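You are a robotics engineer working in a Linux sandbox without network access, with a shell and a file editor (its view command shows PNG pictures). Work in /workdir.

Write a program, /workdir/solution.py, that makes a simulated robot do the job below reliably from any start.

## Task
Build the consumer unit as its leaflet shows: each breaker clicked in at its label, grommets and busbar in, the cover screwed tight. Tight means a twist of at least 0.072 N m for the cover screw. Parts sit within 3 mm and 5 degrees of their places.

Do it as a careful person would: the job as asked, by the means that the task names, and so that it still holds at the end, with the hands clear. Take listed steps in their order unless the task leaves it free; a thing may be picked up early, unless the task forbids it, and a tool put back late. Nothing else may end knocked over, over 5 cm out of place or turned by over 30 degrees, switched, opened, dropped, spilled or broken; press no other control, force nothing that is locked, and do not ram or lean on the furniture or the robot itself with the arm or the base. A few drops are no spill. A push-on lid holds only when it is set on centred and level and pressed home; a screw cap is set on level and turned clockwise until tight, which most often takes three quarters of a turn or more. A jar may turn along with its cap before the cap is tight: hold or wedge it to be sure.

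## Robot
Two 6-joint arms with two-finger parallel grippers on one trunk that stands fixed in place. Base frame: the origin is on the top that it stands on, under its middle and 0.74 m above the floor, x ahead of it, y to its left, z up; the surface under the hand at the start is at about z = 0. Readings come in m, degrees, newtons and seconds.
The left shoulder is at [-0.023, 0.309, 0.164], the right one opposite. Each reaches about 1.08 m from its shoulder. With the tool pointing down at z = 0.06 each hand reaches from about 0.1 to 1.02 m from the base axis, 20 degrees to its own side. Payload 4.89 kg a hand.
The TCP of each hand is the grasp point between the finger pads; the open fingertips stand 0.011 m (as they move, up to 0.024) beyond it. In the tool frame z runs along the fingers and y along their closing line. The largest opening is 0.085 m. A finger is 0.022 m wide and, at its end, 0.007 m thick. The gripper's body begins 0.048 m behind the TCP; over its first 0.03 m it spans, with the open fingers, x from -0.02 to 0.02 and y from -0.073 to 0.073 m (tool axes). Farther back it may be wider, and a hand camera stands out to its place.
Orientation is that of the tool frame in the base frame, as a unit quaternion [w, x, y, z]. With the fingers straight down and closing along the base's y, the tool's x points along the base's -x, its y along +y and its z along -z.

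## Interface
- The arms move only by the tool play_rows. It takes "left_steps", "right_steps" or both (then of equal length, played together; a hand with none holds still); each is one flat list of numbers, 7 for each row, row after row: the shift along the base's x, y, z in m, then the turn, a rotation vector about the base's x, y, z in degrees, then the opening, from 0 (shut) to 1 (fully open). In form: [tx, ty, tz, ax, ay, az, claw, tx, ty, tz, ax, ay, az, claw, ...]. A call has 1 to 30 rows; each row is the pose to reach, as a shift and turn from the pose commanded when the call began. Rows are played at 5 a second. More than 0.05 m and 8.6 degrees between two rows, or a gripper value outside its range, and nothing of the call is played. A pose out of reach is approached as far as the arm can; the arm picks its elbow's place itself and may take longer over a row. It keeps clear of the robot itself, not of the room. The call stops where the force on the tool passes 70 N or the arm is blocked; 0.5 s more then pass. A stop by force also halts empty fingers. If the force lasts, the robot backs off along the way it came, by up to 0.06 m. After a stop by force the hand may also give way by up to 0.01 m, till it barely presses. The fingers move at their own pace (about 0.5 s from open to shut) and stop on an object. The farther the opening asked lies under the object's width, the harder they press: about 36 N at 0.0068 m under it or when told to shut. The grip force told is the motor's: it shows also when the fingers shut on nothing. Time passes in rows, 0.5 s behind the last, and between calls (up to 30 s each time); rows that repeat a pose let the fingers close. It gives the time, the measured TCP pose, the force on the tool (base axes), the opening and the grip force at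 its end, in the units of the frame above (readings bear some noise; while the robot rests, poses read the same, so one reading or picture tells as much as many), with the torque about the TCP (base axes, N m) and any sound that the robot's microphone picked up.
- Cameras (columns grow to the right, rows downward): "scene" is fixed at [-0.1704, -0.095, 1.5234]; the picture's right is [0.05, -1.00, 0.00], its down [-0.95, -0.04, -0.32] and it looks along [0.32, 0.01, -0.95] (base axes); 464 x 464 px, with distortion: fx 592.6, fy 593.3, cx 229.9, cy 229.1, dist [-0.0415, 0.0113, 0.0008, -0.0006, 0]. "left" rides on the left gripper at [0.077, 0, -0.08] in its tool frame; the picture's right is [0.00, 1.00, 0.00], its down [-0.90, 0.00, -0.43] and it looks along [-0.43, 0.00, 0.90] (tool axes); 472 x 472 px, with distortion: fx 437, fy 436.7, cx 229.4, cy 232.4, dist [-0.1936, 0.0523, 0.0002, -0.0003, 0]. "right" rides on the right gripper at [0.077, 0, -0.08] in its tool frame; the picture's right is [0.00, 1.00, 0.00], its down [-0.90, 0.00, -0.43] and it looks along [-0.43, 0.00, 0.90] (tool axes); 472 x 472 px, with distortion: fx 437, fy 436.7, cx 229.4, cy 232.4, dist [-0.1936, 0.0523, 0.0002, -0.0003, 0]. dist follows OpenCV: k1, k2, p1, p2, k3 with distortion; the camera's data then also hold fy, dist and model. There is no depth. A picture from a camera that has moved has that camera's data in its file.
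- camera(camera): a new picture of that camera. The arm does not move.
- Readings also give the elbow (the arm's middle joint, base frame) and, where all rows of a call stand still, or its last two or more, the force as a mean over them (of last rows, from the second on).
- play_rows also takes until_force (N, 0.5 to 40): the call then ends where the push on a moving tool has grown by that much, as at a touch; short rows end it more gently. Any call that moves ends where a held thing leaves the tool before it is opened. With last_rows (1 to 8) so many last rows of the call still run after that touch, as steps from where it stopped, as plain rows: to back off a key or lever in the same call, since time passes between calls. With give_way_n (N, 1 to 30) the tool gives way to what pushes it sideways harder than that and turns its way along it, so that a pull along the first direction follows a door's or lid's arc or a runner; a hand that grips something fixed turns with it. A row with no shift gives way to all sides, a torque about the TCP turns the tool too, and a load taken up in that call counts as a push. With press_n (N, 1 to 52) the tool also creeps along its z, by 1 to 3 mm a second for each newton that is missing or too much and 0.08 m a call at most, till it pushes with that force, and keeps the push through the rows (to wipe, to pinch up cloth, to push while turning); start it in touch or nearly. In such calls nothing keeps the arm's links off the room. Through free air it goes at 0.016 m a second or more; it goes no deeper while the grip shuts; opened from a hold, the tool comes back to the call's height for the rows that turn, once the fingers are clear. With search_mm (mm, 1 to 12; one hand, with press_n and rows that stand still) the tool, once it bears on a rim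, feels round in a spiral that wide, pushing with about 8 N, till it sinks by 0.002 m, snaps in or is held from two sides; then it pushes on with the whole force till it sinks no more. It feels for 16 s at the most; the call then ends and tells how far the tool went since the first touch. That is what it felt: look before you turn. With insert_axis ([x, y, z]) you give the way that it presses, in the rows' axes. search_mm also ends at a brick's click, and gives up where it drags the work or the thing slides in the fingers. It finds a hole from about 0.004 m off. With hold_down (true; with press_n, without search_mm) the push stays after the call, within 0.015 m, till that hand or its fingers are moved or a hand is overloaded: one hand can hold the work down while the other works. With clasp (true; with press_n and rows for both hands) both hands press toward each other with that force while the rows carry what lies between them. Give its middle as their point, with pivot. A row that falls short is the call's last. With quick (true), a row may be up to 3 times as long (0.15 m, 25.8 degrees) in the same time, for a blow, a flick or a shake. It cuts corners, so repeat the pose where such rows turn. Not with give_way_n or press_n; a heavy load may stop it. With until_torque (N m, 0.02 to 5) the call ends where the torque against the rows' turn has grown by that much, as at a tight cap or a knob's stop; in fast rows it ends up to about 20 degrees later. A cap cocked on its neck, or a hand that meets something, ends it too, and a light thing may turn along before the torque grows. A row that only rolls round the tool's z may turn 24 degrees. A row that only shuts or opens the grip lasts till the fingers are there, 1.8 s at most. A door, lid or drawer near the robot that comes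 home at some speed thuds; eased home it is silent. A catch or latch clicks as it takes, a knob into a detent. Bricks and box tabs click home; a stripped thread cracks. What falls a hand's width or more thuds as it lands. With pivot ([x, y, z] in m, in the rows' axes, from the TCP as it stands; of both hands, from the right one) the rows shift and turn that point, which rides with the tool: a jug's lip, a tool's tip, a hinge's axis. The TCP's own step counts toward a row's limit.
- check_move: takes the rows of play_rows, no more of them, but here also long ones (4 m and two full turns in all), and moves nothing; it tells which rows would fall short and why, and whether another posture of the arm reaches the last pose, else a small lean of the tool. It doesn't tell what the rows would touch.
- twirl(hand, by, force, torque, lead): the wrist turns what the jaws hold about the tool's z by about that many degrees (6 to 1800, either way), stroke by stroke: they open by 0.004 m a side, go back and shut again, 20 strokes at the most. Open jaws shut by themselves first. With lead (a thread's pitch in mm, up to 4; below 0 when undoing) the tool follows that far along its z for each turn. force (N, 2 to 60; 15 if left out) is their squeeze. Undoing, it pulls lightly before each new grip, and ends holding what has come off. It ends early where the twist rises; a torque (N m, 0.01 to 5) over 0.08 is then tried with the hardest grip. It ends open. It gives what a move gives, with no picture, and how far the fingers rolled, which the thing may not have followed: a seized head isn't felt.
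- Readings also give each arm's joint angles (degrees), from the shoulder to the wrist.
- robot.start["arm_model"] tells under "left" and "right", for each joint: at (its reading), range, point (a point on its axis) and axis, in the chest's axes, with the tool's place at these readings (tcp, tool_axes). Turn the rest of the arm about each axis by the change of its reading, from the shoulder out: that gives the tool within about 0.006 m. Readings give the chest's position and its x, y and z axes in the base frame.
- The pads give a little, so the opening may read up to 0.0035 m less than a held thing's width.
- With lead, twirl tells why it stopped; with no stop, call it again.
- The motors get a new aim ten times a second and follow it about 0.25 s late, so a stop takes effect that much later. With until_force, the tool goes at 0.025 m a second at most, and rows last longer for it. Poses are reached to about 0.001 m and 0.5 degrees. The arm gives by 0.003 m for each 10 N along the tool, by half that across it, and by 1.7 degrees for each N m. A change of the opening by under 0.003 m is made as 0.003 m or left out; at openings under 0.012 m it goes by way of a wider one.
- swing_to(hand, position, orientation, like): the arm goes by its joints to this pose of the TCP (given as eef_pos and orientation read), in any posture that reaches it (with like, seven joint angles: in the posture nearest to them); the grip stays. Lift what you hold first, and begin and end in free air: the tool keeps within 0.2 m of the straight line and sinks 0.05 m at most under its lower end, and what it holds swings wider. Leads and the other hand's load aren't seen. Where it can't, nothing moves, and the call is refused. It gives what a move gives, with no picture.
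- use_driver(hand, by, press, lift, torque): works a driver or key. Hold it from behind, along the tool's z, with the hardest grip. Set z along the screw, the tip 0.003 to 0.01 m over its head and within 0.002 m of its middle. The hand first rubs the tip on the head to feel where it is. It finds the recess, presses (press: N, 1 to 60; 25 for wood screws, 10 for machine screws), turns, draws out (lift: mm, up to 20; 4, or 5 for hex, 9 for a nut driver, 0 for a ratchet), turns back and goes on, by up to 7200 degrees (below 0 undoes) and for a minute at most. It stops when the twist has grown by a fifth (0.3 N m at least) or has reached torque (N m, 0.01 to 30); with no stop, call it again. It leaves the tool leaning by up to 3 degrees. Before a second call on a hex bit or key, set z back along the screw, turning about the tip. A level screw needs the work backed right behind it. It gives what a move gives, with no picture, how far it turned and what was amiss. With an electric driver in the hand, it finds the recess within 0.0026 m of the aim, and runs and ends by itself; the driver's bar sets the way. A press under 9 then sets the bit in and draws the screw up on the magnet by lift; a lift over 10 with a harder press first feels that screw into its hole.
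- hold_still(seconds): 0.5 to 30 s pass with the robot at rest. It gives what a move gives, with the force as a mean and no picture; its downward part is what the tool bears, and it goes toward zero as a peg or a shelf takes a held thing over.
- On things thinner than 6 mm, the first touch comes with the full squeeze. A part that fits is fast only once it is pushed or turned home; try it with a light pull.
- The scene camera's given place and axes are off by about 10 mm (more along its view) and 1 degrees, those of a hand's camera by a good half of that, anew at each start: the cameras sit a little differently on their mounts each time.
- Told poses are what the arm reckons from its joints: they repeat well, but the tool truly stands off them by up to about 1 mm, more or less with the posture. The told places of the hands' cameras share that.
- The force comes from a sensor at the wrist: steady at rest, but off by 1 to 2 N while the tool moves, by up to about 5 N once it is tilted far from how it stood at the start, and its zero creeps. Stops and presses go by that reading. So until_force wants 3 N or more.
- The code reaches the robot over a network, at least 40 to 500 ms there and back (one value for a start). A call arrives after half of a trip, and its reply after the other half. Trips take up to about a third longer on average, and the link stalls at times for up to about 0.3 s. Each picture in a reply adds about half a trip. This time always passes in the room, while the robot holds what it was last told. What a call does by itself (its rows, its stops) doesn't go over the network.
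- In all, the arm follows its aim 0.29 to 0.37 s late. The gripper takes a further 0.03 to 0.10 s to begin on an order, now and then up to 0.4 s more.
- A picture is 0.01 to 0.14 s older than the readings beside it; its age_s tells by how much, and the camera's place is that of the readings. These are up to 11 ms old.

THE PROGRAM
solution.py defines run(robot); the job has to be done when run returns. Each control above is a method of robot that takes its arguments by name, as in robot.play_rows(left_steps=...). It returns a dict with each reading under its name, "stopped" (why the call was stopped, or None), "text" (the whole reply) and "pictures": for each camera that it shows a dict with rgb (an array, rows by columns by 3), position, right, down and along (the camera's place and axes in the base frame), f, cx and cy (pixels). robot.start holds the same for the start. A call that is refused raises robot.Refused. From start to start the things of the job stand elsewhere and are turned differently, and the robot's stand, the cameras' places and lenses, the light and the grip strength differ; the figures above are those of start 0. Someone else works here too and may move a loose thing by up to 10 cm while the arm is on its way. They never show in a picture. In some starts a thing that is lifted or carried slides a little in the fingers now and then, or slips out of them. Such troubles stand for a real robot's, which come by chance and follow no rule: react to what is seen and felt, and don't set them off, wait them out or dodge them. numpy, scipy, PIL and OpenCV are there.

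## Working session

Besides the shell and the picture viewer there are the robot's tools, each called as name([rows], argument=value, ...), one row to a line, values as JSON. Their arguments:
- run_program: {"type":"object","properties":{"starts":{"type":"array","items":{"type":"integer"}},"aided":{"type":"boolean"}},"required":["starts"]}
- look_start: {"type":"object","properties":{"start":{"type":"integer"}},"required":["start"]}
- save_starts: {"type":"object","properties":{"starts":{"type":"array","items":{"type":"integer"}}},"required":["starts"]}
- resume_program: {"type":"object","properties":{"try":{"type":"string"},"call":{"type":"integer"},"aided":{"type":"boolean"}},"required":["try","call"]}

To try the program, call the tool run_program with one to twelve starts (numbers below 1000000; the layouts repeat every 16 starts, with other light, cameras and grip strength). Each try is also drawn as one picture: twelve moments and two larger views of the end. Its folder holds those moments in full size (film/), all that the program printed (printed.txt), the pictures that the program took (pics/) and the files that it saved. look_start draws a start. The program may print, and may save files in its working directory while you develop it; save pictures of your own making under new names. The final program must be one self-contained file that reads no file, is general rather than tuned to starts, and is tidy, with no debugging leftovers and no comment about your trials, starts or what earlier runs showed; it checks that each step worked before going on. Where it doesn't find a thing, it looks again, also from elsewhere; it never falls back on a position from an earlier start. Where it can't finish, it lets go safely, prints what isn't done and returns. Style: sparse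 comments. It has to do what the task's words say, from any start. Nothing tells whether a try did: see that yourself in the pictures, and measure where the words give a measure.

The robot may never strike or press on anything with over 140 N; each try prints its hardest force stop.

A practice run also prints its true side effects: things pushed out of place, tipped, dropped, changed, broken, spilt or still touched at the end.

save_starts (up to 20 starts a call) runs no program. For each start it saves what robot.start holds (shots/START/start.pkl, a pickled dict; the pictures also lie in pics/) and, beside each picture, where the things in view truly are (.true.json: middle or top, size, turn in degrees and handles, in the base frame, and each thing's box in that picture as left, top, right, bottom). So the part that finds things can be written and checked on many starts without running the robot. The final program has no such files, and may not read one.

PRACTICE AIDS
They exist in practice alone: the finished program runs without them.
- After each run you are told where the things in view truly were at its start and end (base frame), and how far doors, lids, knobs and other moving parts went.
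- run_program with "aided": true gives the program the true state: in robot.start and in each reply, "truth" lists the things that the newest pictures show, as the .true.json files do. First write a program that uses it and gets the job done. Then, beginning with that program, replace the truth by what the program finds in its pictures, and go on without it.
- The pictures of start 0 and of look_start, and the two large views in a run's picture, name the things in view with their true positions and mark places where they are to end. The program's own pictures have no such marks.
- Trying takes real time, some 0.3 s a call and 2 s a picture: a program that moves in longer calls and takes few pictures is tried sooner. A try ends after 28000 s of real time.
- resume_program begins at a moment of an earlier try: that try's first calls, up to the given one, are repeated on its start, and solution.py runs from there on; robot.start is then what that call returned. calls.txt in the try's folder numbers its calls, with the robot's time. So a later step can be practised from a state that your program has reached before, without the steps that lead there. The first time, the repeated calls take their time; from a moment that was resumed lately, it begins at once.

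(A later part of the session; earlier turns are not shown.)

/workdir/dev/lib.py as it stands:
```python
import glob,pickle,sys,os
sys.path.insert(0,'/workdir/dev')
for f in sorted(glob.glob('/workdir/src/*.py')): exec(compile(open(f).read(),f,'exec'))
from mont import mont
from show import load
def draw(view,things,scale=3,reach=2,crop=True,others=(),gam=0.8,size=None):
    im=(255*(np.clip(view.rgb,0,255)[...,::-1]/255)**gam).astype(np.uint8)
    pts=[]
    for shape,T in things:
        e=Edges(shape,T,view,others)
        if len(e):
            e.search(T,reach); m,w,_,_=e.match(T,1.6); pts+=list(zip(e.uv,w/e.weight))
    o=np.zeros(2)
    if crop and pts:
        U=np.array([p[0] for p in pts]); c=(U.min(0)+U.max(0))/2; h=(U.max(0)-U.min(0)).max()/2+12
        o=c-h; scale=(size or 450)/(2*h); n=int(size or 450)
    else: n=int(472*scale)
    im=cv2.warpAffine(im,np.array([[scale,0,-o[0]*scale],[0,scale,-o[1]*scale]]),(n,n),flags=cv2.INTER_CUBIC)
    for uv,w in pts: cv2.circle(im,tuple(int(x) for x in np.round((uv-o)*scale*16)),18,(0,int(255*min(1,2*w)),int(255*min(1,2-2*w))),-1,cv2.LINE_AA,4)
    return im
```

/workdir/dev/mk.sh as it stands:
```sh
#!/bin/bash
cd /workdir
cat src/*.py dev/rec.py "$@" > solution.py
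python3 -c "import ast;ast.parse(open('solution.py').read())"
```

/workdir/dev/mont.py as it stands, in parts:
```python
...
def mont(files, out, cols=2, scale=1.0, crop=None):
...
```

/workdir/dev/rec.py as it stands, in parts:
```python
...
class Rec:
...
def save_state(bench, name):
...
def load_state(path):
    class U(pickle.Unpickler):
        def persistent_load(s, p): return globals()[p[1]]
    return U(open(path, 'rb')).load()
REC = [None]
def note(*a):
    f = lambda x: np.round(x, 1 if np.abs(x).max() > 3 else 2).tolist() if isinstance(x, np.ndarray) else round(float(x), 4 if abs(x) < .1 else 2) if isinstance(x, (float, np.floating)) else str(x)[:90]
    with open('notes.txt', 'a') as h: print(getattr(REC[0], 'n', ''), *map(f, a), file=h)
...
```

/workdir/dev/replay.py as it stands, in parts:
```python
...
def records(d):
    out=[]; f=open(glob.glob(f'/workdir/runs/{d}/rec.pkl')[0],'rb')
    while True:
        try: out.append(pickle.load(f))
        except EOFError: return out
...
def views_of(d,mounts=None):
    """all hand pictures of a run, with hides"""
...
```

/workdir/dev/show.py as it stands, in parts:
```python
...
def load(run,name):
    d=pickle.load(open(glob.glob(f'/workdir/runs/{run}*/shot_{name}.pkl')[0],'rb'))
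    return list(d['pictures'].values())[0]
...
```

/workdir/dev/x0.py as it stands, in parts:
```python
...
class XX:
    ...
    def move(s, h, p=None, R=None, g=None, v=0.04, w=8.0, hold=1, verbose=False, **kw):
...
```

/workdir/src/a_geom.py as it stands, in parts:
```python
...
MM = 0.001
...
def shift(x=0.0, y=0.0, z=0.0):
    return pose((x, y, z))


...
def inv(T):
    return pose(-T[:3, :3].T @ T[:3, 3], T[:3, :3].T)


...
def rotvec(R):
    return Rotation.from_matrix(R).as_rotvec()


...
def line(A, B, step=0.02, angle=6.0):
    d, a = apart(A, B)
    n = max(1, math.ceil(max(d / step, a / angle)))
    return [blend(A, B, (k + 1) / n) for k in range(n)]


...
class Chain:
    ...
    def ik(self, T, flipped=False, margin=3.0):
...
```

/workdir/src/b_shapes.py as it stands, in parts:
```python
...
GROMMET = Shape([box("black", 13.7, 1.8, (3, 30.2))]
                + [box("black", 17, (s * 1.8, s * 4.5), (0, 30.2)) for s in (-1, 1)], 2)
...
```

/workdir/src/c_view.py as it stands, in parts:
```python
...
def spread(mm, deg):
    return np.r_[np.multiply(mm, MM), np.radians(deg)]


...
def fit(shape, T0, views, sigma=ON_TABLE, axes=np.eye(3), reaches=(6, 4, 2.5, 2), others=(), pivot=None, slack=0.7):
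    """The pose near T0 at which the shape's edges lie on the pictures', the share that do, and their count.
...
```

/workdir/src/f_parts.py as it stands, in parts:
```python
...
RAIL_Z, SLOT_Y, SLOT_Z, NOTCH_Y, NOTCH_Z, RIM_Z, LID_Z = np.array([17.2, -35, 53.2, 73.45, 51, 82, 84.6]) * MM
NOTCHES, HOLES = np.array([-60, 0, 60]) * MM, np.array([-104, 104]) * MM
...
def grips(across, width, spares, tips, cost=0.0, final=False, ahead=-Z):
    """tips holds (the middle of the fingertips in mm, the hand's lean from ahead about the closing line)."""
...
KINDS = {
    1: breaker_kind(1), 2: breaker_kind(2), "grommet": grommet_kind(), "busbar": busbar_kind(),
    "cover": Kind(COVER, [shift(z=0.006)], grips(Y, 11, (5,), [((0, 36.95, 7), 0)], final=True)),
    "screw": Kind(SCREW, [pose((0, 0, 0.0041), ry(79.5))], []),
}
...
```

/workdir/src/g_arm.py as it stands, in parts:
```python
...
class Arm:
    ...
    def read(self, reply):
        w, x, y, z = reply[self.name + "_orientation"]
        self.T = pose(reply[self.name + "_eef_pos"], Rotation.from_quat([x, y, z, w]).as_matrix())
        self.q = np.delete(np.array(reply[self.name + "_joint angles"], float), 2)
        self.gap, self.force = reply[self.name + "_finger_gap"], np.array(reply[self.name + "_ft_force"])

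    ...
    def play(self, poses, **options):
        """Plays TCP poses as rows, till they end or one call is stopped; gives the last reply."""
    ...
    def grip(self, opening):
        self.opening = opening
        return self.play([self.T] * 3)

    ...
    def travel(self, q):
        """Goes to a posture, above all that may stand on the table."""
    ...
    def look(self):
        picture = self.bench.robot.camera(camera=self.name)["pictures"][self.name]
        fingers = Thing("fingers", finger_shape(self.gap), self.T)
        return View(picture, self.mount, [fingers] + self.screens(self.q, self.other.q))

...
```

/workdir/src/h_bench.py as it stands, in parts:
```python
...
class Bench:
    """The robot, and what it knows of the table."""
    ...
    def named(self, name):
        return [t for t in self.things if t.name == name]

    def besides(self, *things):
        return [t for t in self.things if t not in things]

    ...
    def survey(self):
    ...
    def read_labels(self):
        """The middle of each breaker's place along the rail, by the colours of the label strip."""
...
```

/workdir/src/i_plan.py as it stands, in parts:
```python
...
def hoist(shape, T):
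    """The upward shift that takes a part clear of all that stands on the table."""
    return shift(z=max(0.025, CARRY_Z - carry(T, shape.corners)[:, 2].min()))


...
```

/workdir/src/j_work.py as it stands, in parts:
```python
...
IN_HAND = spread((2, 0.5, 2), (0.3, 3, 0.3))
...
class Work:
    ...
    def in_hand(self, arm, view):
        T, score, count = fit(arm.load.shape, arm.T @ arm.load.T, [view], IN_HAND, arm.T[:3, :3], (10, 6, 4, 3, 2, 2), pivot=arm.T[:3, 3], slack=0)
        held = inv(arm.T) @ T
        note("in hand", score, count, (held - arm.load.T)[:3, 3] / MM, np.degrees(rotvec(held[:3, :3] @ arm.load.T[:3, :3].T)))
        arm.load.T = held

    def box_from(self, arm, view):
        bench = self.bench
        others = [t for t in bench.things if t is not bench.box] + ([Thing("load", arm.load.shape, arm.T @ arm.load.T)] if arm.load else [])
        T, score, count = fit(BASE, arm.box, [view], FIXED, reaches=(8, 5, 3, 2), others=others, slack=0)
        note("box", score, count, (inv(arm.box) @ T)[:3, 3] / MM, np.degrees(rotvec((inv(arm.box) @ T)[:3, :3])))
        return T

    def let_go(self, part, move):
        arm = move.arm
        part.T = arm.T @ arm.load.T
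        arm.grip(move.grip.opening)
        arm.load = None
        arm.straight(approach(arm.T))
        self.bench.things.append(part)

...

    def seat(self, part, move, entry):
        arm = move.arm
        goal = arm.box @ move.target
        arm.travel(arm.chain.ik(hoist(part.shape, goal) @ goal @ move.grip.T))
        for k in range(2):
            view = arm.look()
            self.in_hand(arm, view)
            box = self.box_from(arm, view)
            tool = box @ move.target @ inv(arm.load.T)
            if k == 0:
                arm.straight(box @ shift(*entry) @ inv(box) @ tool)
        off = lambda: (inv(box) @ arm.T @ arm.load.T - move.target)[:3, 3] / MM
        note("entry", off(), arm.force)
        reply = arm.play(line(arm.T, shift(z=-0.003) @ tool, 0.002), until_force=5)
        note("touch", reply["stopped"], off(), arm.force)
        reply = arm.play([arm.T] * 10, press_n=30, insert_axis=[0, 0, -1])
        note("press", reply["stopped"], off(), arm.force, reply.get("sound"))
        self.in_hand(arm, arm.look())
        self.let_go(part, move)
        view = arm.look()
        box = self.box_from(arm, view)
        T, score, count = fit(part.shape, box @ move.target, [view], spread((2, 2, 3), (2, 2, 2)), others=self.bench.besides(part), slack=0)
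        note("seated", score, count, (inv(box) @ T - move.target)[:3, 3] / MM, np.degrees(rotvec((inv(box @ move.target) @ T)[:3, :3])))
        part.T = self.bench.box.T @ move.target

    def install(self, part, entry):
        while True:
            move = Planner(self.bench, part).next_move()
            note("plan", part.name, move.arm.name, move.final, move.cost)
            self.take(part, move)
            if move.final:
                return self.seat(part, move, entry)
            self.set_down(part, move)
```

```bash
cd /workdir && python3 - <<'E'
s=open('src/j_work.py').read()
a=s.index("    def seat("); b=s.index("    def install(")
s=s[:a]+'''    def seat(self, part, move, way, force):
        arm = move.arm
        goal = arm.box @ shift(way[0][0]) @ move.target
        arm.travel(arm.chain.ik(hoist(part.shape, goal) @ goal @ move.grip.T))
        view = arm.look()
        self.in_hand(arm, view)
        box = self.box_from(arm, view)
        at = lambda *p: box @ shift(*p) @ move.target @ inv(arm.load.T)
        off = lambda: ((inv(box) @ arm.T @ arm.load.T - move.target)[:3, 3] / MM, np.degrees(rotvec((inv(box) @ arm.T @ arm.load.T @ inv(move.target))[:3, :3])))
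        for p in way:
            reply = arm.play(line(arm.T, at(*p), 0.005) + [at(*p)], until_force=5)
            note("way", p, bool(reply["stopped"]), *off(), arm.force)
            if reply["stopped"]:
                break
        else:
            reply = arm.play(line(arm.T, at(0, 0, -0.003), 0.002), until_force=5)
            note("touch", bool(reply["stopped"]), *off(), arm.force)
        for f in force:
            reply = arm.play([arm.T] * 8, press_n=f, insert_axis=[0, 0, -1])
            note("press", f, reply["stopped"], *off(), arm.force, reply["text"].split("\\n")[-1] if "chest" not in reply["text"].split("\\n")[-1] else "")
        arm.play([shift(z=0.00034 * arm.force[2]) @ arm.T] * 2)
        note("eased", *off(), arm.force)
        self.in_hand(arm, arm.look())
        self.let_go(part, move)
        view = arm.look()
        box = self.box_from(arm, view)
        T, score, count = fit(part.shape, box @ move.target, [view], spread((2, 2, 3), (2, 2, 2)), others=self.bench.besides(part), slack=0)
        note("seated", score, count, (inv(box) @ T - move.target)[:3, 3] / MM, np.degrees(rotvec((inv(box) @ T @ inv(move.target))[:3, :3])))
        part.T = self.bench.box.T @ move.target

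'''+s[b:]
s=s.replace("def install(self, part, entry)","def install(self, part, way, force)").replace("self.seat(part, move, entry)","self.seat(part, move, way, force)")
open('src/j_work.py','w').write(s)
E
cat > dev/e3.py <<'E'
def run(robot):
    r = REC[0] = Rec(robot); t = time.time()
    b = Bench(r)
    try:
        b.survey(); b.labels = b.read_labels(); b.views = []; save_state(b, 'survey')
        w = Work(b)
        for g, x in zip(b.named('grommet'), NOTCHES):
            g.goal = shift(x, NOTCH_Y, NOTCH_Z); w.install(g, [(0, 0, 0.034)], (10, 25))
        save_state(b, 'grommet')
        for n, x in list(b.labels.items()):
            p = b.named(n)[0]; p.goal = shift(x, 0, RAIL_Z)
            w.install(p, [(0.002, 0, 0.066), (0, 0, 0.064), (0, 0, 0.008)] if x > .07 else [(0.002, 0, 0.012), (0, 0, 0.008)], (10, 20, 32)); save_state(b, 'breaker')
        p = b.named('busbar')[0]; p.goal = shift(.018, SLOT_Y, SLOT_Z); w.install(p, [(0, 0, 0.013)], (10, 20, 32)); save_state(b, 'busbar')
        p = b.named('cover')[0]; p.goal = shift(z=RIM_Z); w.install(p, [(0, 0, 0.012)], (8,)); save_state(b, 'cover')
    except Exception: print(traceback.format_exc()[-300:])
    print('done', r.n, r.clock, time.time() - t)
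E
dev/mk.sh dev/e3.py
```

```text
(no output)
```

run_program(starts=[12,2,0], aided=true)

```text
start 12: the program ran to its end; ended at 690 s after 332 calls; force stops 0; side effects: none; picture: runs/010_start12/film.png
truly, at the start (base frame, m): comb busbar middle [0.129, -0.042, 0.014], turned -33.0 degrees; cable grommet middle [0.097, 0.177, 0.015], turned -2.0 degrees; cable grommet middle [0.175, 0.155, 0.015], turned -164.0 degrees; cable grommet middle [0.101, 0.025, 0.015], turned -148.0 degrees; consumer unit cover middle [0.373, 0.295, 0.013], turned -108.0 degrees; main switch middle [0.359, -0.318, 0.041], turned -87.0 degrees; earth leakage breaker middle [0.15, -0.212, 0.018], turned 172.0 degrees; oven breaker middle [0.183, -0.326, 0.041], turned -97.0 degrees; hob breaker middle [0.369, -0.203, 0.041], turned -87.0 degrees; socket breaker middle [0.355, -0.419, 0.041], turned -91.0 degrees; fan breaker middle [0.253, -0.274, 0.041], turned -96.0 degrees; lighting breaker middle [0.422, -0.264, 0.041], turned -89.0 degrees; blanking piece middle [0.336, -0.382, 0.036], turned -89.0 degrees; cover screw middle [0.182, 0.401, 0.003], turned 50.0 degrees; electric cross screwdriver middle [0.523, -0.306, 0.159], turned -94.0 degrees; way bar (green end pushed in: it drives in; red: o middle [0.519, -0.305, 0.108], slid to 0.005 (shut -0.005, open 0.005)
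truly, at the end (base frame, m): cable grommet middle [0.429, 0.046, 0.067], turned 90.0 degrees; cable grommet middle [0.429, -0.075, 0.067], turned -90.0 degrees; cable grommet middle [0.429, -0.014, 0.067], turned -90.0 degrees; consumer unit cover middle [0.355, -0.015, 0.09], turned -90.0 degrees; main switch middle [0.355, 0.057, 0.058], turned -90.0 degrees; earth leakage breaker middle [0.355, 0.021, 0.058], turned -90.0 degrees; oven breaker middle [0.355, -0.006, 0.058], turned -90.0 degrees; hob breaker middle [0.355, -0.024, 0.058], turned -90.0 degrees; socket breaker middle [0.355, -0.042, 0.058], turned -90.0 degrees; fan breaker middle [0.355, -0.06, 0.058], turned -90.0 degrees; lighting breaker middle [0.355, -0.078, 0.058], turned -90.0 degrees; blanking piece middle [0.355, -0.096, 0.053], turned -90.0 degrees; cover screw middle [0.182, 0.401, 0.003], turned 50.0 degrees; cover screw middle [0.119, 0.215, 0.003], turned -166.0 degrees; consumer unit leaflet middle [0.603, 0.121, 0.133], turned -91.0 degrees; tool block middle [0.524, -0.306, 0.035], turned -94.0 degrees
truly, parts that move: way bar (green end pushed in: it drives in; red: o slides from -5 (shut) to 5 (open) mm: 5 at the start, 5 to 5 on the way, 5 at the end; electric cross screwdriver shaft turns from 0 (shut) to 360 (open) degrees: 0 at the start, 0 to 0 on the way, 0 at the end
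done 332 689.9 469.7753460407257

start 2: the program ran to its end; ended at 625 s after 304 calls; force stops 0; side effects: none; picture: runs/010_start2/film.png
truly, at the start (base frame, m): comb busbar middle [0.132, 0.036, 0.014], turned 50.0 degrees; cable grommet middle [0.149, 0.242, 0.015], turned -23.0 degrees; cable grommet middle [0.21, 0.16, 0.023], turned -90.0 degrees; cable grommet middle [0.21, 0.1, 0.023], turned -90.0 degrees; consumer unit cover middle [0.361, 0.274, 0.013], turned -97.0 degrees; main switch middle [0.02, -0.166, 0.018], turned 127.0 degrees; earth leakage breaker middle [0.189, -0.136, 0.018], turned 76.0 degrees; oven breaker middle [0.223, -0.306, 0.041], turned -87.0 degrees; hob breaker middle [0.383, -0.212, 0.041], turned -89.0 degrees; socket breaker middle [0.376, -0.358, 0.041], turned -86.0 degrees; fan breaker middle [0.261, -0.24, 0.041], turned -82.0 degrees; lighting breaker middle [0.381, -0.29, 0.041], turned -66.0 degrees; blanking piece middle [0.146, -0.256, 0.036], turned -80.0 degrees; electric cross screwdriver middle [0.504, -0.285, 0.159], turned -108.0 degrees; consumer unit leaflet middle [0.579, 0.022, 0.133], turned -90.0 degrees; way bar (green end pushed in: it drives in; red: o middle [0.5, -0.283, 0.108], slid to 0.005 (shut -0.005, open 0.005)
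truly, at the end (base frame, m): comb busbar middle [0.131, 0.038, 0.017], turned 49.0 degrees; cable grommet middle [0.428, 0.045, 0.067], turned -90.0 degrees; cable grommet middle [0.429, -0.075, 0.067], turned -90.0 degrees; cable grommet middle [0.428, -0.015, 0.067], turned -90.0 degrees; consumer unit cover middle [0.361, 0.274, 0.013], turned -97.0 degrees; main switch middle [0.355, 0.057, 0.058], turned -90.0 degrees; earth leakage breaker middle [0.355, 0.021, 0.058], turned -90.0 degrees; oven breaker middle [0.355, -0.006, 0.058], turned -90.0 degrees; hob breaker middle [0.355, -0.024, 0.058], turned -90.0 degrees; socket breaker middle [0.355, -0.042, 0.058], turned -90.0 degrees; fan breaker middle [0.355, -0.06, 0.058], turned -90.0 degrees; lighting breaker middle [0.355, -0.078, 0.058], turned -90.0 degrees; blanking piece middle [0.355, -0.096, 0.053], turned 90.0 degrees; cover screw middle [0.152, 0.346, 0.004], turned -137.0 degrees; cover screw middle [0.158, 0.182, 0.003], turned -68.0 degrees; consumer unit leaflet middle [0.579, 0.022, 0.133], turned -90.0 degrees
truly, parts that move: way bar (green end pushed in: it drives in; red: o slides from -5 (shut) to 5 (open) mm: 5 at the start, 5 to 5 on the way, 5 at the end; electric cross screwdriver shaft turns from 0 (shut) to 360 (open) degrees: 0 at the start, 0 to 0 on the way, 0 at the end
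ne(self.T, T, step))
    ~~~~~~~~~~~^^^^^^^^^^^^^^^^^^^^^^^
  File "solution.py", line 1089, in follow
    raise Trouble(reply["stopped"] or f"the {self.name} hand fell short")
<run_path>.Trouble: stopped in row 7 (left hand): the held thing left the tool; the commanded pose is now the measured one

done 304 625.2 438.81786274909973

start 0: the program ran to its end; ended at 268 s after 108 calls; force stops 0; side effects: cu b32 is still touched; picture: runs/010_start0/film.png
truly, at the start (base frame, m): comb busbar middle [0.121, 0.03, 0.014], turned 97.0 degrees; cable grommet middle [0.248, 0.208, 0.015], turned -46.0 degrees; cable grommet middle [0.084, 0.134, 0.015], turned -62.0 degrees; cable grommet middle [0.175, 0.102, 0.015], turned 36.0 degrees; consumer unit cover middle [0.376, 0.268, 0.013], turned -92.0 degrees; main switch middle [0.485, -0.407, 0.018], turned 166.0 degrees; earth leakage breaker middle [0.183, -0.152, 0.018], turned 86.0 degrees; oven breaker middle [0.184, -0.325, 0.041], turned -94.0 degrees; hob breaker middle [0.436, -0.18, 0.041], turned -83.0 degrees; socket breaker middle [0.371, -0.32, 0.041], turned -82.0 degrees; fan breaker middle [0.188, -0.236, 0.041], turned -96.0 degrees; lighting breaker middle [0.303, -0.24, 0.041], turned -104.0 degrees; blanking piece middle [0.235, -0.376, 0.036], turned -106.0 degrees; electric cross screwdriver middle [0.492, -0.271, 0.159], turned -72.0 degrees; consumer unit leaflet middle [0.6, 0.086, 0.133], turned -86.0 degrees; way bar (green end pushed in: it drives in; red: o middle [0.488, -0.273, 0.108], slid to 0.005 (shut -0.005, open 0.005)
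truly, at the end (base frame, m): comb busbar middle [0.121, 0.03, 0.014], turned 97.0 degrees; cable grommet middle [0.429, -0.014, 0.088], turned 90.0 degrees; cable grommet middle [0.429, 0.044, 0.088], turned -90.0 degrees; cable grommet middle [0.429, -0.074, 0.088], turned -90.0 degrees; consumer unit cover middle [0.376, 0.268, 0.013], turned -92.0 degrees; main switch middle [0.485, -0.407, 0.018], turned 166.0 degrees; earth leakage breaker middle [0.183, -0.152, 0.018], turned 86.0 degrees; hob breaker middle [0.436, -0.18, 0.041], turned -83.0 degrees; socket breaker middle [0.371, -0.32, 0.041], turned -82.0 degrees; fan breaker middle [0.188, -0.236, 0.041], turned -96.0 degrees; lighting breaker middle [0.303, -0.24, 0.041], turned -104.0 degrees; blanking piece middle [0.235, -0.376, 0.036], turned -106.0 degrees; way bar (green end pushed in: it drives in; red: o middle [0.488, -0.273, 0.108], slid to 0.005 (shut -0.005, open 0.005); electric cross screwdriver middle [0.492, -0.271, 0.159], turned -72.0 degrees; electric cross screwdriver shaft middle [0.493, -0.271, 0.055], turned to 0.0 degrees (shut 0.0, open 360.0); tool block middle [0.493, -0.271, 0.035], turned -72.0 degrees
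truly, parts that move: way bar (green end pushed in: it drives in; red: o slides from -5 (shut) to 5 (open) mm: 5 at the start, 5 to 5 on the way, 5 at the end; electric cross screwdriver shaft turns from 0 (shut) to 360 (open) degrees: 0 at the start, 0 to 0 on the way, 0 at the end
~~~~~~~~~~~^^^^^^^^^^^^^^^^^^^^^^^
  File "solution.py", line 1089, in follow
    raise Trouble(reply["stopped"] or f"the {self.name} hand fell short")
<run_path>.Trouble: stopped in row 3 (right hand): the arm was blocked (upper arm on something outside); the commanded pose is now the measured one

done 108 268.1 236.80004596710205
```

```bash
cd /workdir/runs; grep -v " box \| gap \| down " 010_start12/notes.txt | sed 's/ None//;s/, /,/g' | sed -n '1,75p' | cut -c1-170
```

```text
53 plan grommet right True 0.36
55 locate grommet 0.72 132.8 [-0.58,-0.97,-0.04] 0.23
62 in hand 0.67 83.4 [-0.75,0.17,0.24] [-0.23,-0.66,0.02]
63 way (0,0,0.034) False [-0.3,0.0,33.9] [0.1,-0.13,-0.11] [0.2,0.2,0.5]
64 touch True [-0.2,-0.2,27.8] [0.1,-0.13,-0.11] [0.5,-0.7,1.0]
65 press 10 [0.5,-0.1,17.5] [0.18,-0.37,-0.03] [0.1,-4.4,3.1] 
66 press 25 [0.29,0.26,-0.35] [0.18,-0.21,-0.03] [-3.9,-5.0,24.2] 
67 eased [0.4,0.36,-0.25] [0.18,-0.37,-0.03] [-0.3,-4.4,6.5]
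68 in hand 0.6 81.4 [-0.23,-0.29,0.24] [0.09,-0.38,-0.16]
71 seated 0.78 125.8 [0.4,-0.08,-0.58] [-0.34,-0.88,-0.02]
71 plan grommet left False -0.68
75 locate grommet 0.77 142.4 [0.06,0.76,-0.04] 0.26
81 in hand 0.68 67.8 [-0.19,-0.35,0.48] [-0.13,-0.19,-0.06]
83 set stopped in row 11 (left hand): the force on the tool changed by as much as was asked; the  [0.05,0.06,-0.5] [0.2,0.5,0.5]
85 plan grommet left True 0.37
87 locate grommet 0.8 131.6 [0.51,0.44,-0.02] 0.42
93 in hand 0.74 69.0 [-0.71,-0.16,0.42] [-0.01,-0.36,-0.04]
94 way (0,0,0.034) False [0.7,-0.4,34.8] [0.06,-0.15,-0.05] [0.0,0.0,0.1]
95 touch True [0.7,-0.6,10.9] [-0.1,0.18,0.03] [0.2,-1.3,-0.9]
96 press 10 [0.73,0.07,0.67] [-0.02,-0.06,-0.05] [-0.5,-2.4,7.7] 
97 press 25 [0.73,0.17,0.27] [-0.02,-0.06,-0.14] [-4.7,0.9,26.1] 
98 eased [0.52,0.17,0.47] [-0.02,0.1,0.03] [0.1,-2.9,5.1]
99 in hand 0.69 71.0 [0.9,0.19,-1.71] [0.01,-1.2,-0.0]
102 seated 0.77 110.0 [0.34,0.35,-0.37] [-0.13,-0.77,-0.0]
102 plan grommet left True 0.97
104 locate grommet 0.82 120.6 [-0.44,0.39,-0.02] 0.32
110 in hand 0.72 72.0 [0.8,0.0,0.0] [-0.18,-1.06,0.04]
111 way (0,0,0.034) False [-0.5,-0.4,33.9] [-0.02,0.17,-0.01] [0.1,0.2,0.5]
112 touch True [-0.55,0.23,1.92] [-0.02,0.17,-0.01] [0.3,-0.2,1.4]
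113 press 10 [-0.44,0.33,1.71] [-0.02,0.0,-0.01] [-1.3,2.0,10.0] 
114 press 25 [-0.2,0.09,1.31] [0.06,0.09,-0.01] [-5.3,5.2,25.9] 
115 eased [-0.1,-0.01,1.41] [0.06,0.09,-0.01] [-0.9,1.3,5.5]
116 in hand 0.73 71.0 [-0.59,0.34,0.33] [0.03,-0.88,-0.08]
119 seated 0.79 112.0 [0.47,0.35,0.76] [-0.16,-0.82,-0.06]
119 plan main switch right True 0.27
123 locate main switch 0.65 281.6 [-0.69,-0.2,-0.16] 0.0686
129 in hand 0.62 213.4 [0.33,0.24,-0.05] [-0.01,0.11,0.12]
130 way (0.002,0,0.012) False [2.2,0.4,12.1] [0.13,-0.25,0.09] [0.3,0.1,-1.4]
131 way (0,0,0.008) False [-0.3,0.2,8.0] [-0.03,0.24,0.09] [0.5,0.7,-1.5]
132 touch True [-0.44,0.27,1.03] [-0.03,0.24,-0.4] [0.1,0.3,-1.1]
133 press 10 [-0.44,0.37,0.82] [-0.2,0.08,-0.4] [-1.8,-1.9,7.5] 
134 press 20 [0.06,0.17,0.02] [-0.11,-0.0,-0.4] [-4.1,-4.2,19.6] heard: snap
135 press 32 [-0.04,0.17,-0.18] [-0.03,0.08,-0.4] [-5.9,-6.4,29.7] 
136 eased [-0.04,0.17,-0.18] [-0.03,0.08,-0.4] [-1.4,-0.9,5.3]
137 in hand 0.58 217.2 [-0.26,-0.47,0.41] [0.0,0.4,0.04]
140 seated 0.58 270.6 [0.09,-0.14,-0.53] [-0.14,0.09,-0.26]
140 plan earth leakage breaker left False -0.34
144 locate earth leakage breaker 0.7 288.0 [-0.18,0.65,0.71] 0.61
150 in hand 0.73 109.2 [-1.19,-0.48,0.1] [0.24,0.01,0.02]
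152 set stopped in row 11 (left hand): the force on the tool changed by as much as was asked; the  [0.4,-0.22,0.28] [-0.1,0.7,1.5]
154 plan earth leakage breaker right True 0.24
158 locate earth leakage breaker 0.69 282.2 [-0.31,-0.46,-0.14] 0.22
165 in hand 0.62 213.4 [0.42,-0.21,-0.24] [0.07,0.19,0.15]
166 way (0.002,0,0.012) False [2.3,0.1,12.0] [-0.1,0.03,0.08] [-0.1,0.6,-1.7]
167 way (0,0,0.008) False [0.2,-0.5,8.6] [-0.1,0.03,0.08] [0.1,0.5,-1.9]
168 touch True [0.3,0.37,1.73] [0.31,0.12,0.08] [0.5,0.2,-2.0]
169 press 10 [-0.1,0.47,1.43] [0.23,0.03,0.08] [-1.1,-1.4,7.3] 
170 press 20 [0.2,0.06,0.33] [-0.02,-0.05,-0.08] [-3.4,-4.3,15.4] heard: snap
171 press 32 [0.2,0.16,0.23] [0.07,0.03,-0.08] [-5.7,-6.2,29.6] 
172 eased [0.1,0.17,0.23] [0.15,0.12,-0.08] [-0.4,-1.0,4.8]
173 in hand 0.46 215.4 [0.44,-0.1,0.33] [0.17,0.03,-0.07]
176 seated 0.58 209.6 [0.1,-0.11,-0.71] [-0.02,0.41,-0.08]
176 plan oven breaker left True 0.61
180 locate oven breaker 0.75 218.8 [0.31,0.12,0.09] 0.4
186 in hand 0.69 175.4 [0.33,0.09,0.13] [-0.26,-0.13,-0.09]
187 way (0.002,0,0.012) False [2.4,-0.2,12.3] [-0.09,-0.09,0.06] [0.2,-0.1,-0.8]
188 way (0,0,0.008) False [0.5,-0.7,8.1] [-0.09,-0.09,0.06] [0.0,0.0,-0.5]
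189 touch True [0.4,-0.06,1.84] [-0.09,-0.09,0.06] [-0.1,-0.3,0.2]
190 press 10 [0.5,-0.12,1.73] [-0.09,-0.25,-0.43] [-1.0,-0.7,7.5] 
191 press 20 [0.1,-0.32,0.54] [-0.09,-0.09,-0.43] [-4.1,2.6,18.1] heard: snap
192 press 32 [0.2,-0.33,-0.86] [-0.09,-0.09,-0.43] [-6.4,4.8,27.3] 
193 eased [0.2,-0.43,-0.86] [-0.09,-0.09,-0.43] [-1.9,1.3,5.3]
194 in hand 0.42 170.8 [-1.2,0.29,-1.43] [0.05,-1.23,0.02]
197 seated 0.63 133.8 [-0.5,-0.1,-0.25] [-0.1,0.38,-0.44]
197 plan hob breaker right True 0.49
```

```bash
cd /workdir/runs; sed 's/ None//;s/, /,/g' 010_start12/notes.txt | tail -48 | cut -c1-170; echo; sed 's/ None//;s/, /,/g' 010_start0/notes.txt | head -14; tail -4 010_start0/log.txt | cut -c1-200;  tail -4 010_start2/notes.txt
```

```text
273 in hand 0.62 146.4 [-0.0,-0.2,-0.59] [-0.11,0.05,-0.0]
276 box 0.75 354.2 [-0.02,0.1,0.07] [-0.03,-0.04,0.0]
276 seated 0.67 219.8 [-0.18,0.05,0.03] [0.07,0.08,0.45]
276 plan blanking piece right True 0.44
279 locate blanking piece 0.8 146.6 [-0.31,-0.14,-0.17] 0.12
281 down [0.03,-0.21,-0.36] 0.23
282 gap 0.0449 0.0442
285 in hand 0.72 125.0 [-0.19,0.14,-0.09] [-0.02,0.06,0.01]
285 box 0.7 134.8 [0.05,0.09,-0.14] [-0.02,-0.03,-0.01]
286 way (0.002,0,0.066) False [2.8,0.2,65.8] [-0.15,-0.05,-0.02] [0.3,0.6,0.3]
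287 way (0,0,0.064) False [-0.0,-0.2,64.0] [0.41,0.03,-0.02] [0.6,-0.3,0.0]
288 way (0,0,0.008) False [-0.1,0.3,8.7] [-0.15,-0.05,-0.1] [0.2,0.3,0.3]
289 touch True [0.11,0.39,1.01] [-0.24,-0.13,-0.1] [-0.1,0.0,0.6]
290 press 10 [0.01,0.59,0.81] [-0.24,-0.13,-0.1] [-2.0,-1.2,8.5] 
291 press 20 [0.51,-0.13,-0.17] [-0.15,0.11,0.14] [-3.4,-3.3,19.6] heard: snap
292 press 32 [0.01,0.18,-1.06] [0.17,0.28,0.06] [-5.9,-4.8,30.5] 
293 eased [-0.09,0.08,-1.06] [0.17,0.28,0.06] [0.5,-0.4,3.5]
294 in hand 0.39 126.0 [1.53,-0.13,-1.14] [0.15,0.89,-0.07]
297 box 0.74 181.0 [-0.08,0.13,-0.03] [0.02,-0.02,-0.02]
297 seated 0.73 73.6 [-0.01,-0.06,0.27] [-0.08,0.13,0.2]
297 plan busbar right True 2.64
299 locate busbar 0.66 136.4 [-1.1,-0.57,-0.04] 0.24
301 down [-0.36,0.92,-0.23] 0.3
302 gap 0.0221 0.0214
305 in hand 0.71 101.0 [0.14,-0.11,-0.24] [-0.0,0.49,0.03]
305 box 0.71 133.0 [0.22,-0.14,-0.3] [-0.01,-0.05,0.09]
306 way (0,0,0.013) False [-0.5,-0.4,12.7] [0.05,0.13,0.09] [0.1,0.4,-1.4]
307 touch True [-0.04,-0.01,0.77] [0.39,-0.12,0.16] [0.0,0.2,-1.3]
308 press 10 [-0.34,0.02,0.72] [0.17,-0.12,0.16] [-2.1,1.0,8.1] 
309 press 20 [-0.33,0.27,0.59] [0.5,-0.1,0.05] [-4.0,-0.6,18.0] 
310 press 32 [-0.32,1.0,-2.01] [0.98,-0.08,-0.06] [-6.0,-7.9,33.6] 
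311 eased [-0.04,0.62,-1.97] [0.17,-0.12,0.16] [1.3,3.0,4.0]
312 in hand 0.68 101.0 [0.31,-0.22,-2.82] [0.07,-0.45,-0.04]
315 box 0.76 188.0 [-0.02,0.05,-0.22] [0.06,-0.06,0.05]
315 seated 0.79 138.4 [0.06,0.12,1.83] [0.87,-0.59,0.24]
315 plan cover left True 1.15
318 locate cover 0.8 239.6 [0.02,0.38,-0.53] 0.24
320 down [0.24,-0.06,-0.1] 0.14
321 gap 0.012 0.011
324 in hand 0.66 92.6 [0.08,0.09,0.49] [0.08,0.3,-0.15]
324 box 0.88 4.0 [-0.0,-0.78,0.09] [-0.01,0.01,0.04]
325 way (0,0,0.012) False [-0.2,-0.6,11.6] [0.14,-0.08,0.07] [0.8,-0.5,-1.2]
326 touch True [-0.1,-0.0,4.6] [-0.1,0.17,-0.18] [0.4,0.3,-1.4]
327 press 8 [-0.13,0.03,-0.19] [-0.18,0.08,-0.18] [-0.5,1.4,8.1] 
328 eased [-0.23,0.03,-0.19] [-0.18,0.08,-0.18] [0.7,0.7,0.2]
329 in hand 0.6 83.2 [0.04,0.23,-0.09] [-0.24,0.21,-0.13]
332 box 0.61 3.0 [-0.35,0.0,0.0] [0.0,-0.0,0.0]
332 seated 0.75 239.6 [0.57,-0.48,0.7] [-0.32,-0.21,0.03]

49 plan grommet left True 0.25
52 locate grommet 0.77 131.6 [-0.34,-0.15,-0.06] 0.14
54 down [0.2,0.44,-0.01] 0.32
55 gap 0.0087 0.009
58 in hand 0.67 81.4 [-2.18,-1.37,-0.15] [-0.02,-2.25,-0.0]
58 box 0.74 271.2 [0.05,-0.1,-0.05] [0.03,0.03,0.05]
59 way (0,0,0.034) False [-0.5,-0.9,33.7] [0.1,-0.09,-0.19] [-0.1,0.0,1.1]
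60 touch True [-0.5,-0.3,27.7] [0.1,-0.09,-0.19] [-0.2,0.0,1.5]
61 press 10 [-0.5,-0.2,27.6] [0.01,0.15,-0.19] [-1.6,0.4,8.7] 
62 press 25 [2.0,0.2,22.4] [0.18,-0.17,-0.19] [-4.5,-4.9,20.8] 
63 eased [1.2,0.4,22.4] [0.1,-0.25,-0.19] [-0.6,-3.3,3.9]
64 in hand 0.63 84.4 [1.03,0.13,-1.96] [0.02,1.47,-0.04]
67 box 0.76 342.8 [-0.05,-0.24,-0.2] [-0.04,0.09,-0.03]
67 seated 0.46 79.2 [-0.08,-0.34,0.24] [0.86,-0.34,-1.92]
105 260.1 play_rows left 8 {} [-0.1066, 0.2482, 0.5844] [-0.2, 0.0, 0.6] 0.0248 
106 266.3 play_rows right 25 {} [0.4031, -0.4293, 0.1297] [0.1, 0.0, -0.2] 0.0621 
107 266.3 camera right 0 {'camera': 'right'}    taken
108 268.1 play_rows right 4 {} [0.411, -0.4277, 0.1176] [-0.9, -0.3, -1.5] 0.0621 hardest press of base, trunk or arm so far: 81 N | stops so far: 1 | stopped in row 3 (right hand): the arm was blocke
298 plan busbar left True 1.21
300 locate busbar 0.66 163.8 [0.44, 1.2, 0.1] 0.31
302 down None [-0.15, -0.32, -0.16] 0.23
303 gap 0.0221 0.0214
```

```bash
cd /workdir/dev; python3 - <<'E'
from replay import *
r=records('010_start0')
for n,kw,x in r[-3:]:
    if n=='play_rows': print(x['right_joint angles'],x['right_eef_pos'],x['right_elbow'],x['right_orientation'])
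f=sorted(glob.glob('/workdir/runs/010_start0/film/*')); print(f[-4:])
mont(f[-3:]+['/workdir/runs/010_start0/pics/'+sorted(os.listdir('/workdir/runs/010_start0/pics'))[-1]],'/workdir/v/a.png',2)
E
```

```text
[-45.7, -35.9, 0.0, 156.0, 136.3, 64.3, -57.2] [0.4031, -0.4293, 0.1297] [-0.1089, -0.237, 0.5082] [0.257, -0.128, 0.957, 0.031]
[-43.7, -30.5, 0.0, 156.8, 143.1, 64.8, -55.3] [0.411, -0.4277, 0.1176] [-0.091, -0.2659, 0.5301] [0.257, -0.129, 0.957, 0.032]
['/workdir/runs/010_start0/film/08_175s.png', '/workdir/runs/010_start0/film/09_206s.png', '/workdir/runs/010_start0/film/10_232s.png', '/workdir/runs/010_start0/film/11_268s.png']
```

View /workdir/v/a.png

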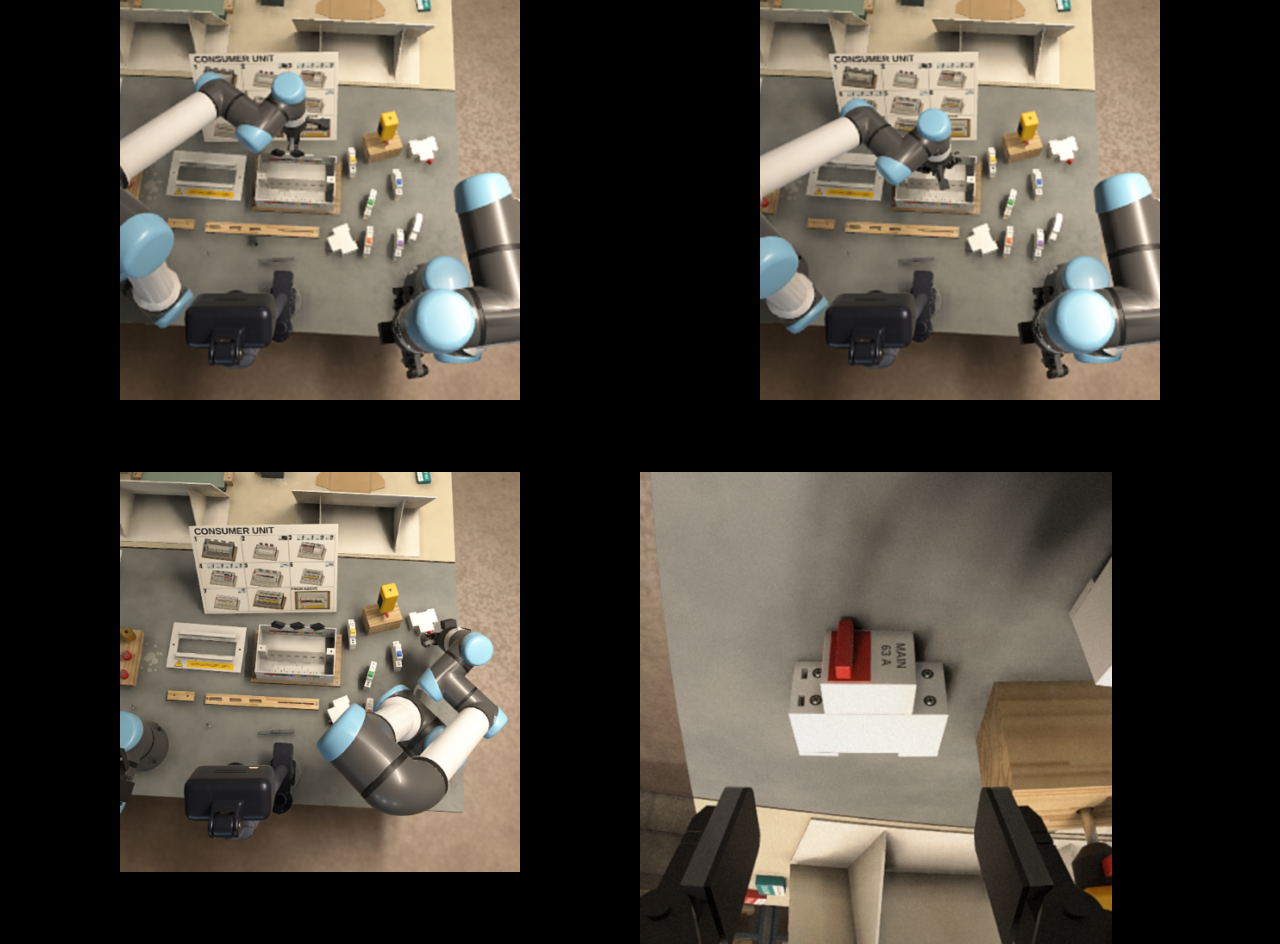

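```bash
cd /workdir/dev; cat > ins.py <<'E'
from t_det import *
def run_views(d,state='survey'):
    b=load_state(sorted(glob.glob(f'/workdir/runs/{d}/state_{state}_*.pkl'))[0]); b2,vs=views_of(d)
    for a,a2 in zip(b.arms,b2.arms): a2.mount[:]=a.mount; a2.box=a.box
    return b,{v.call:v for v in vs}
E
python3 - <<'E'
from ins import *
ims=[]
for d,calls in (('010_start0',(58,64)),('010_start12',(62,93))):
    b,V=run_views(d); print([(np.round(a.mount[:3,3]*1000,1),np.round(np.degrees(rotvec(a.mount[:3,:3])),2)) for a in b.arms])
    for c in calls:
        v=V[c]; G=KINDS['grommet'].grips[0].T; T0=v.tool@inv(G)
        T,sc,n=fit(GROMMET,T0,[v],IN_HAND,v.tool[:3,:3],(10,6,4,3,2,2),pivot=v.tool[:3,3],slack=0)
        print(sc,(inv(v.tool)@T-inv(G))[:3,3]*1000)
        ims+=[draw(v,[(GROMMET,T0)],size=330,gam=0.5),draw(v,[(GROMMET,T)],size=330,gam=.5)]
mont(ims,'/workdir/v/a.png',4)
E
```

```text
[(array([ 1.5, -0.8, -3.8]), array([-0.14,  0.42, -0.2 ])), (array([-0.1, -2.5,  1.3]), array([0.24, 0.33, 0.01]))]
0.672318686114042 [-2.18095944 -1.37165801 -0.14744558]
0.6460672550153753 [-0.99809612 -1.24294515 -2.0883489 ]
[(array([-2.6,  0.3, -5.2]), array([0.17, 0.5 , 0.6 ])), (array([1.1, 4.9, 3.4]), array([-0.21, -0.08,  0.07]))]
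0.6687927340546369 [-0.74686117  0.16962664  0.24496974]
0.7399692363436168 [-0.70901482 -0.15507252  0.4174043 ]
```

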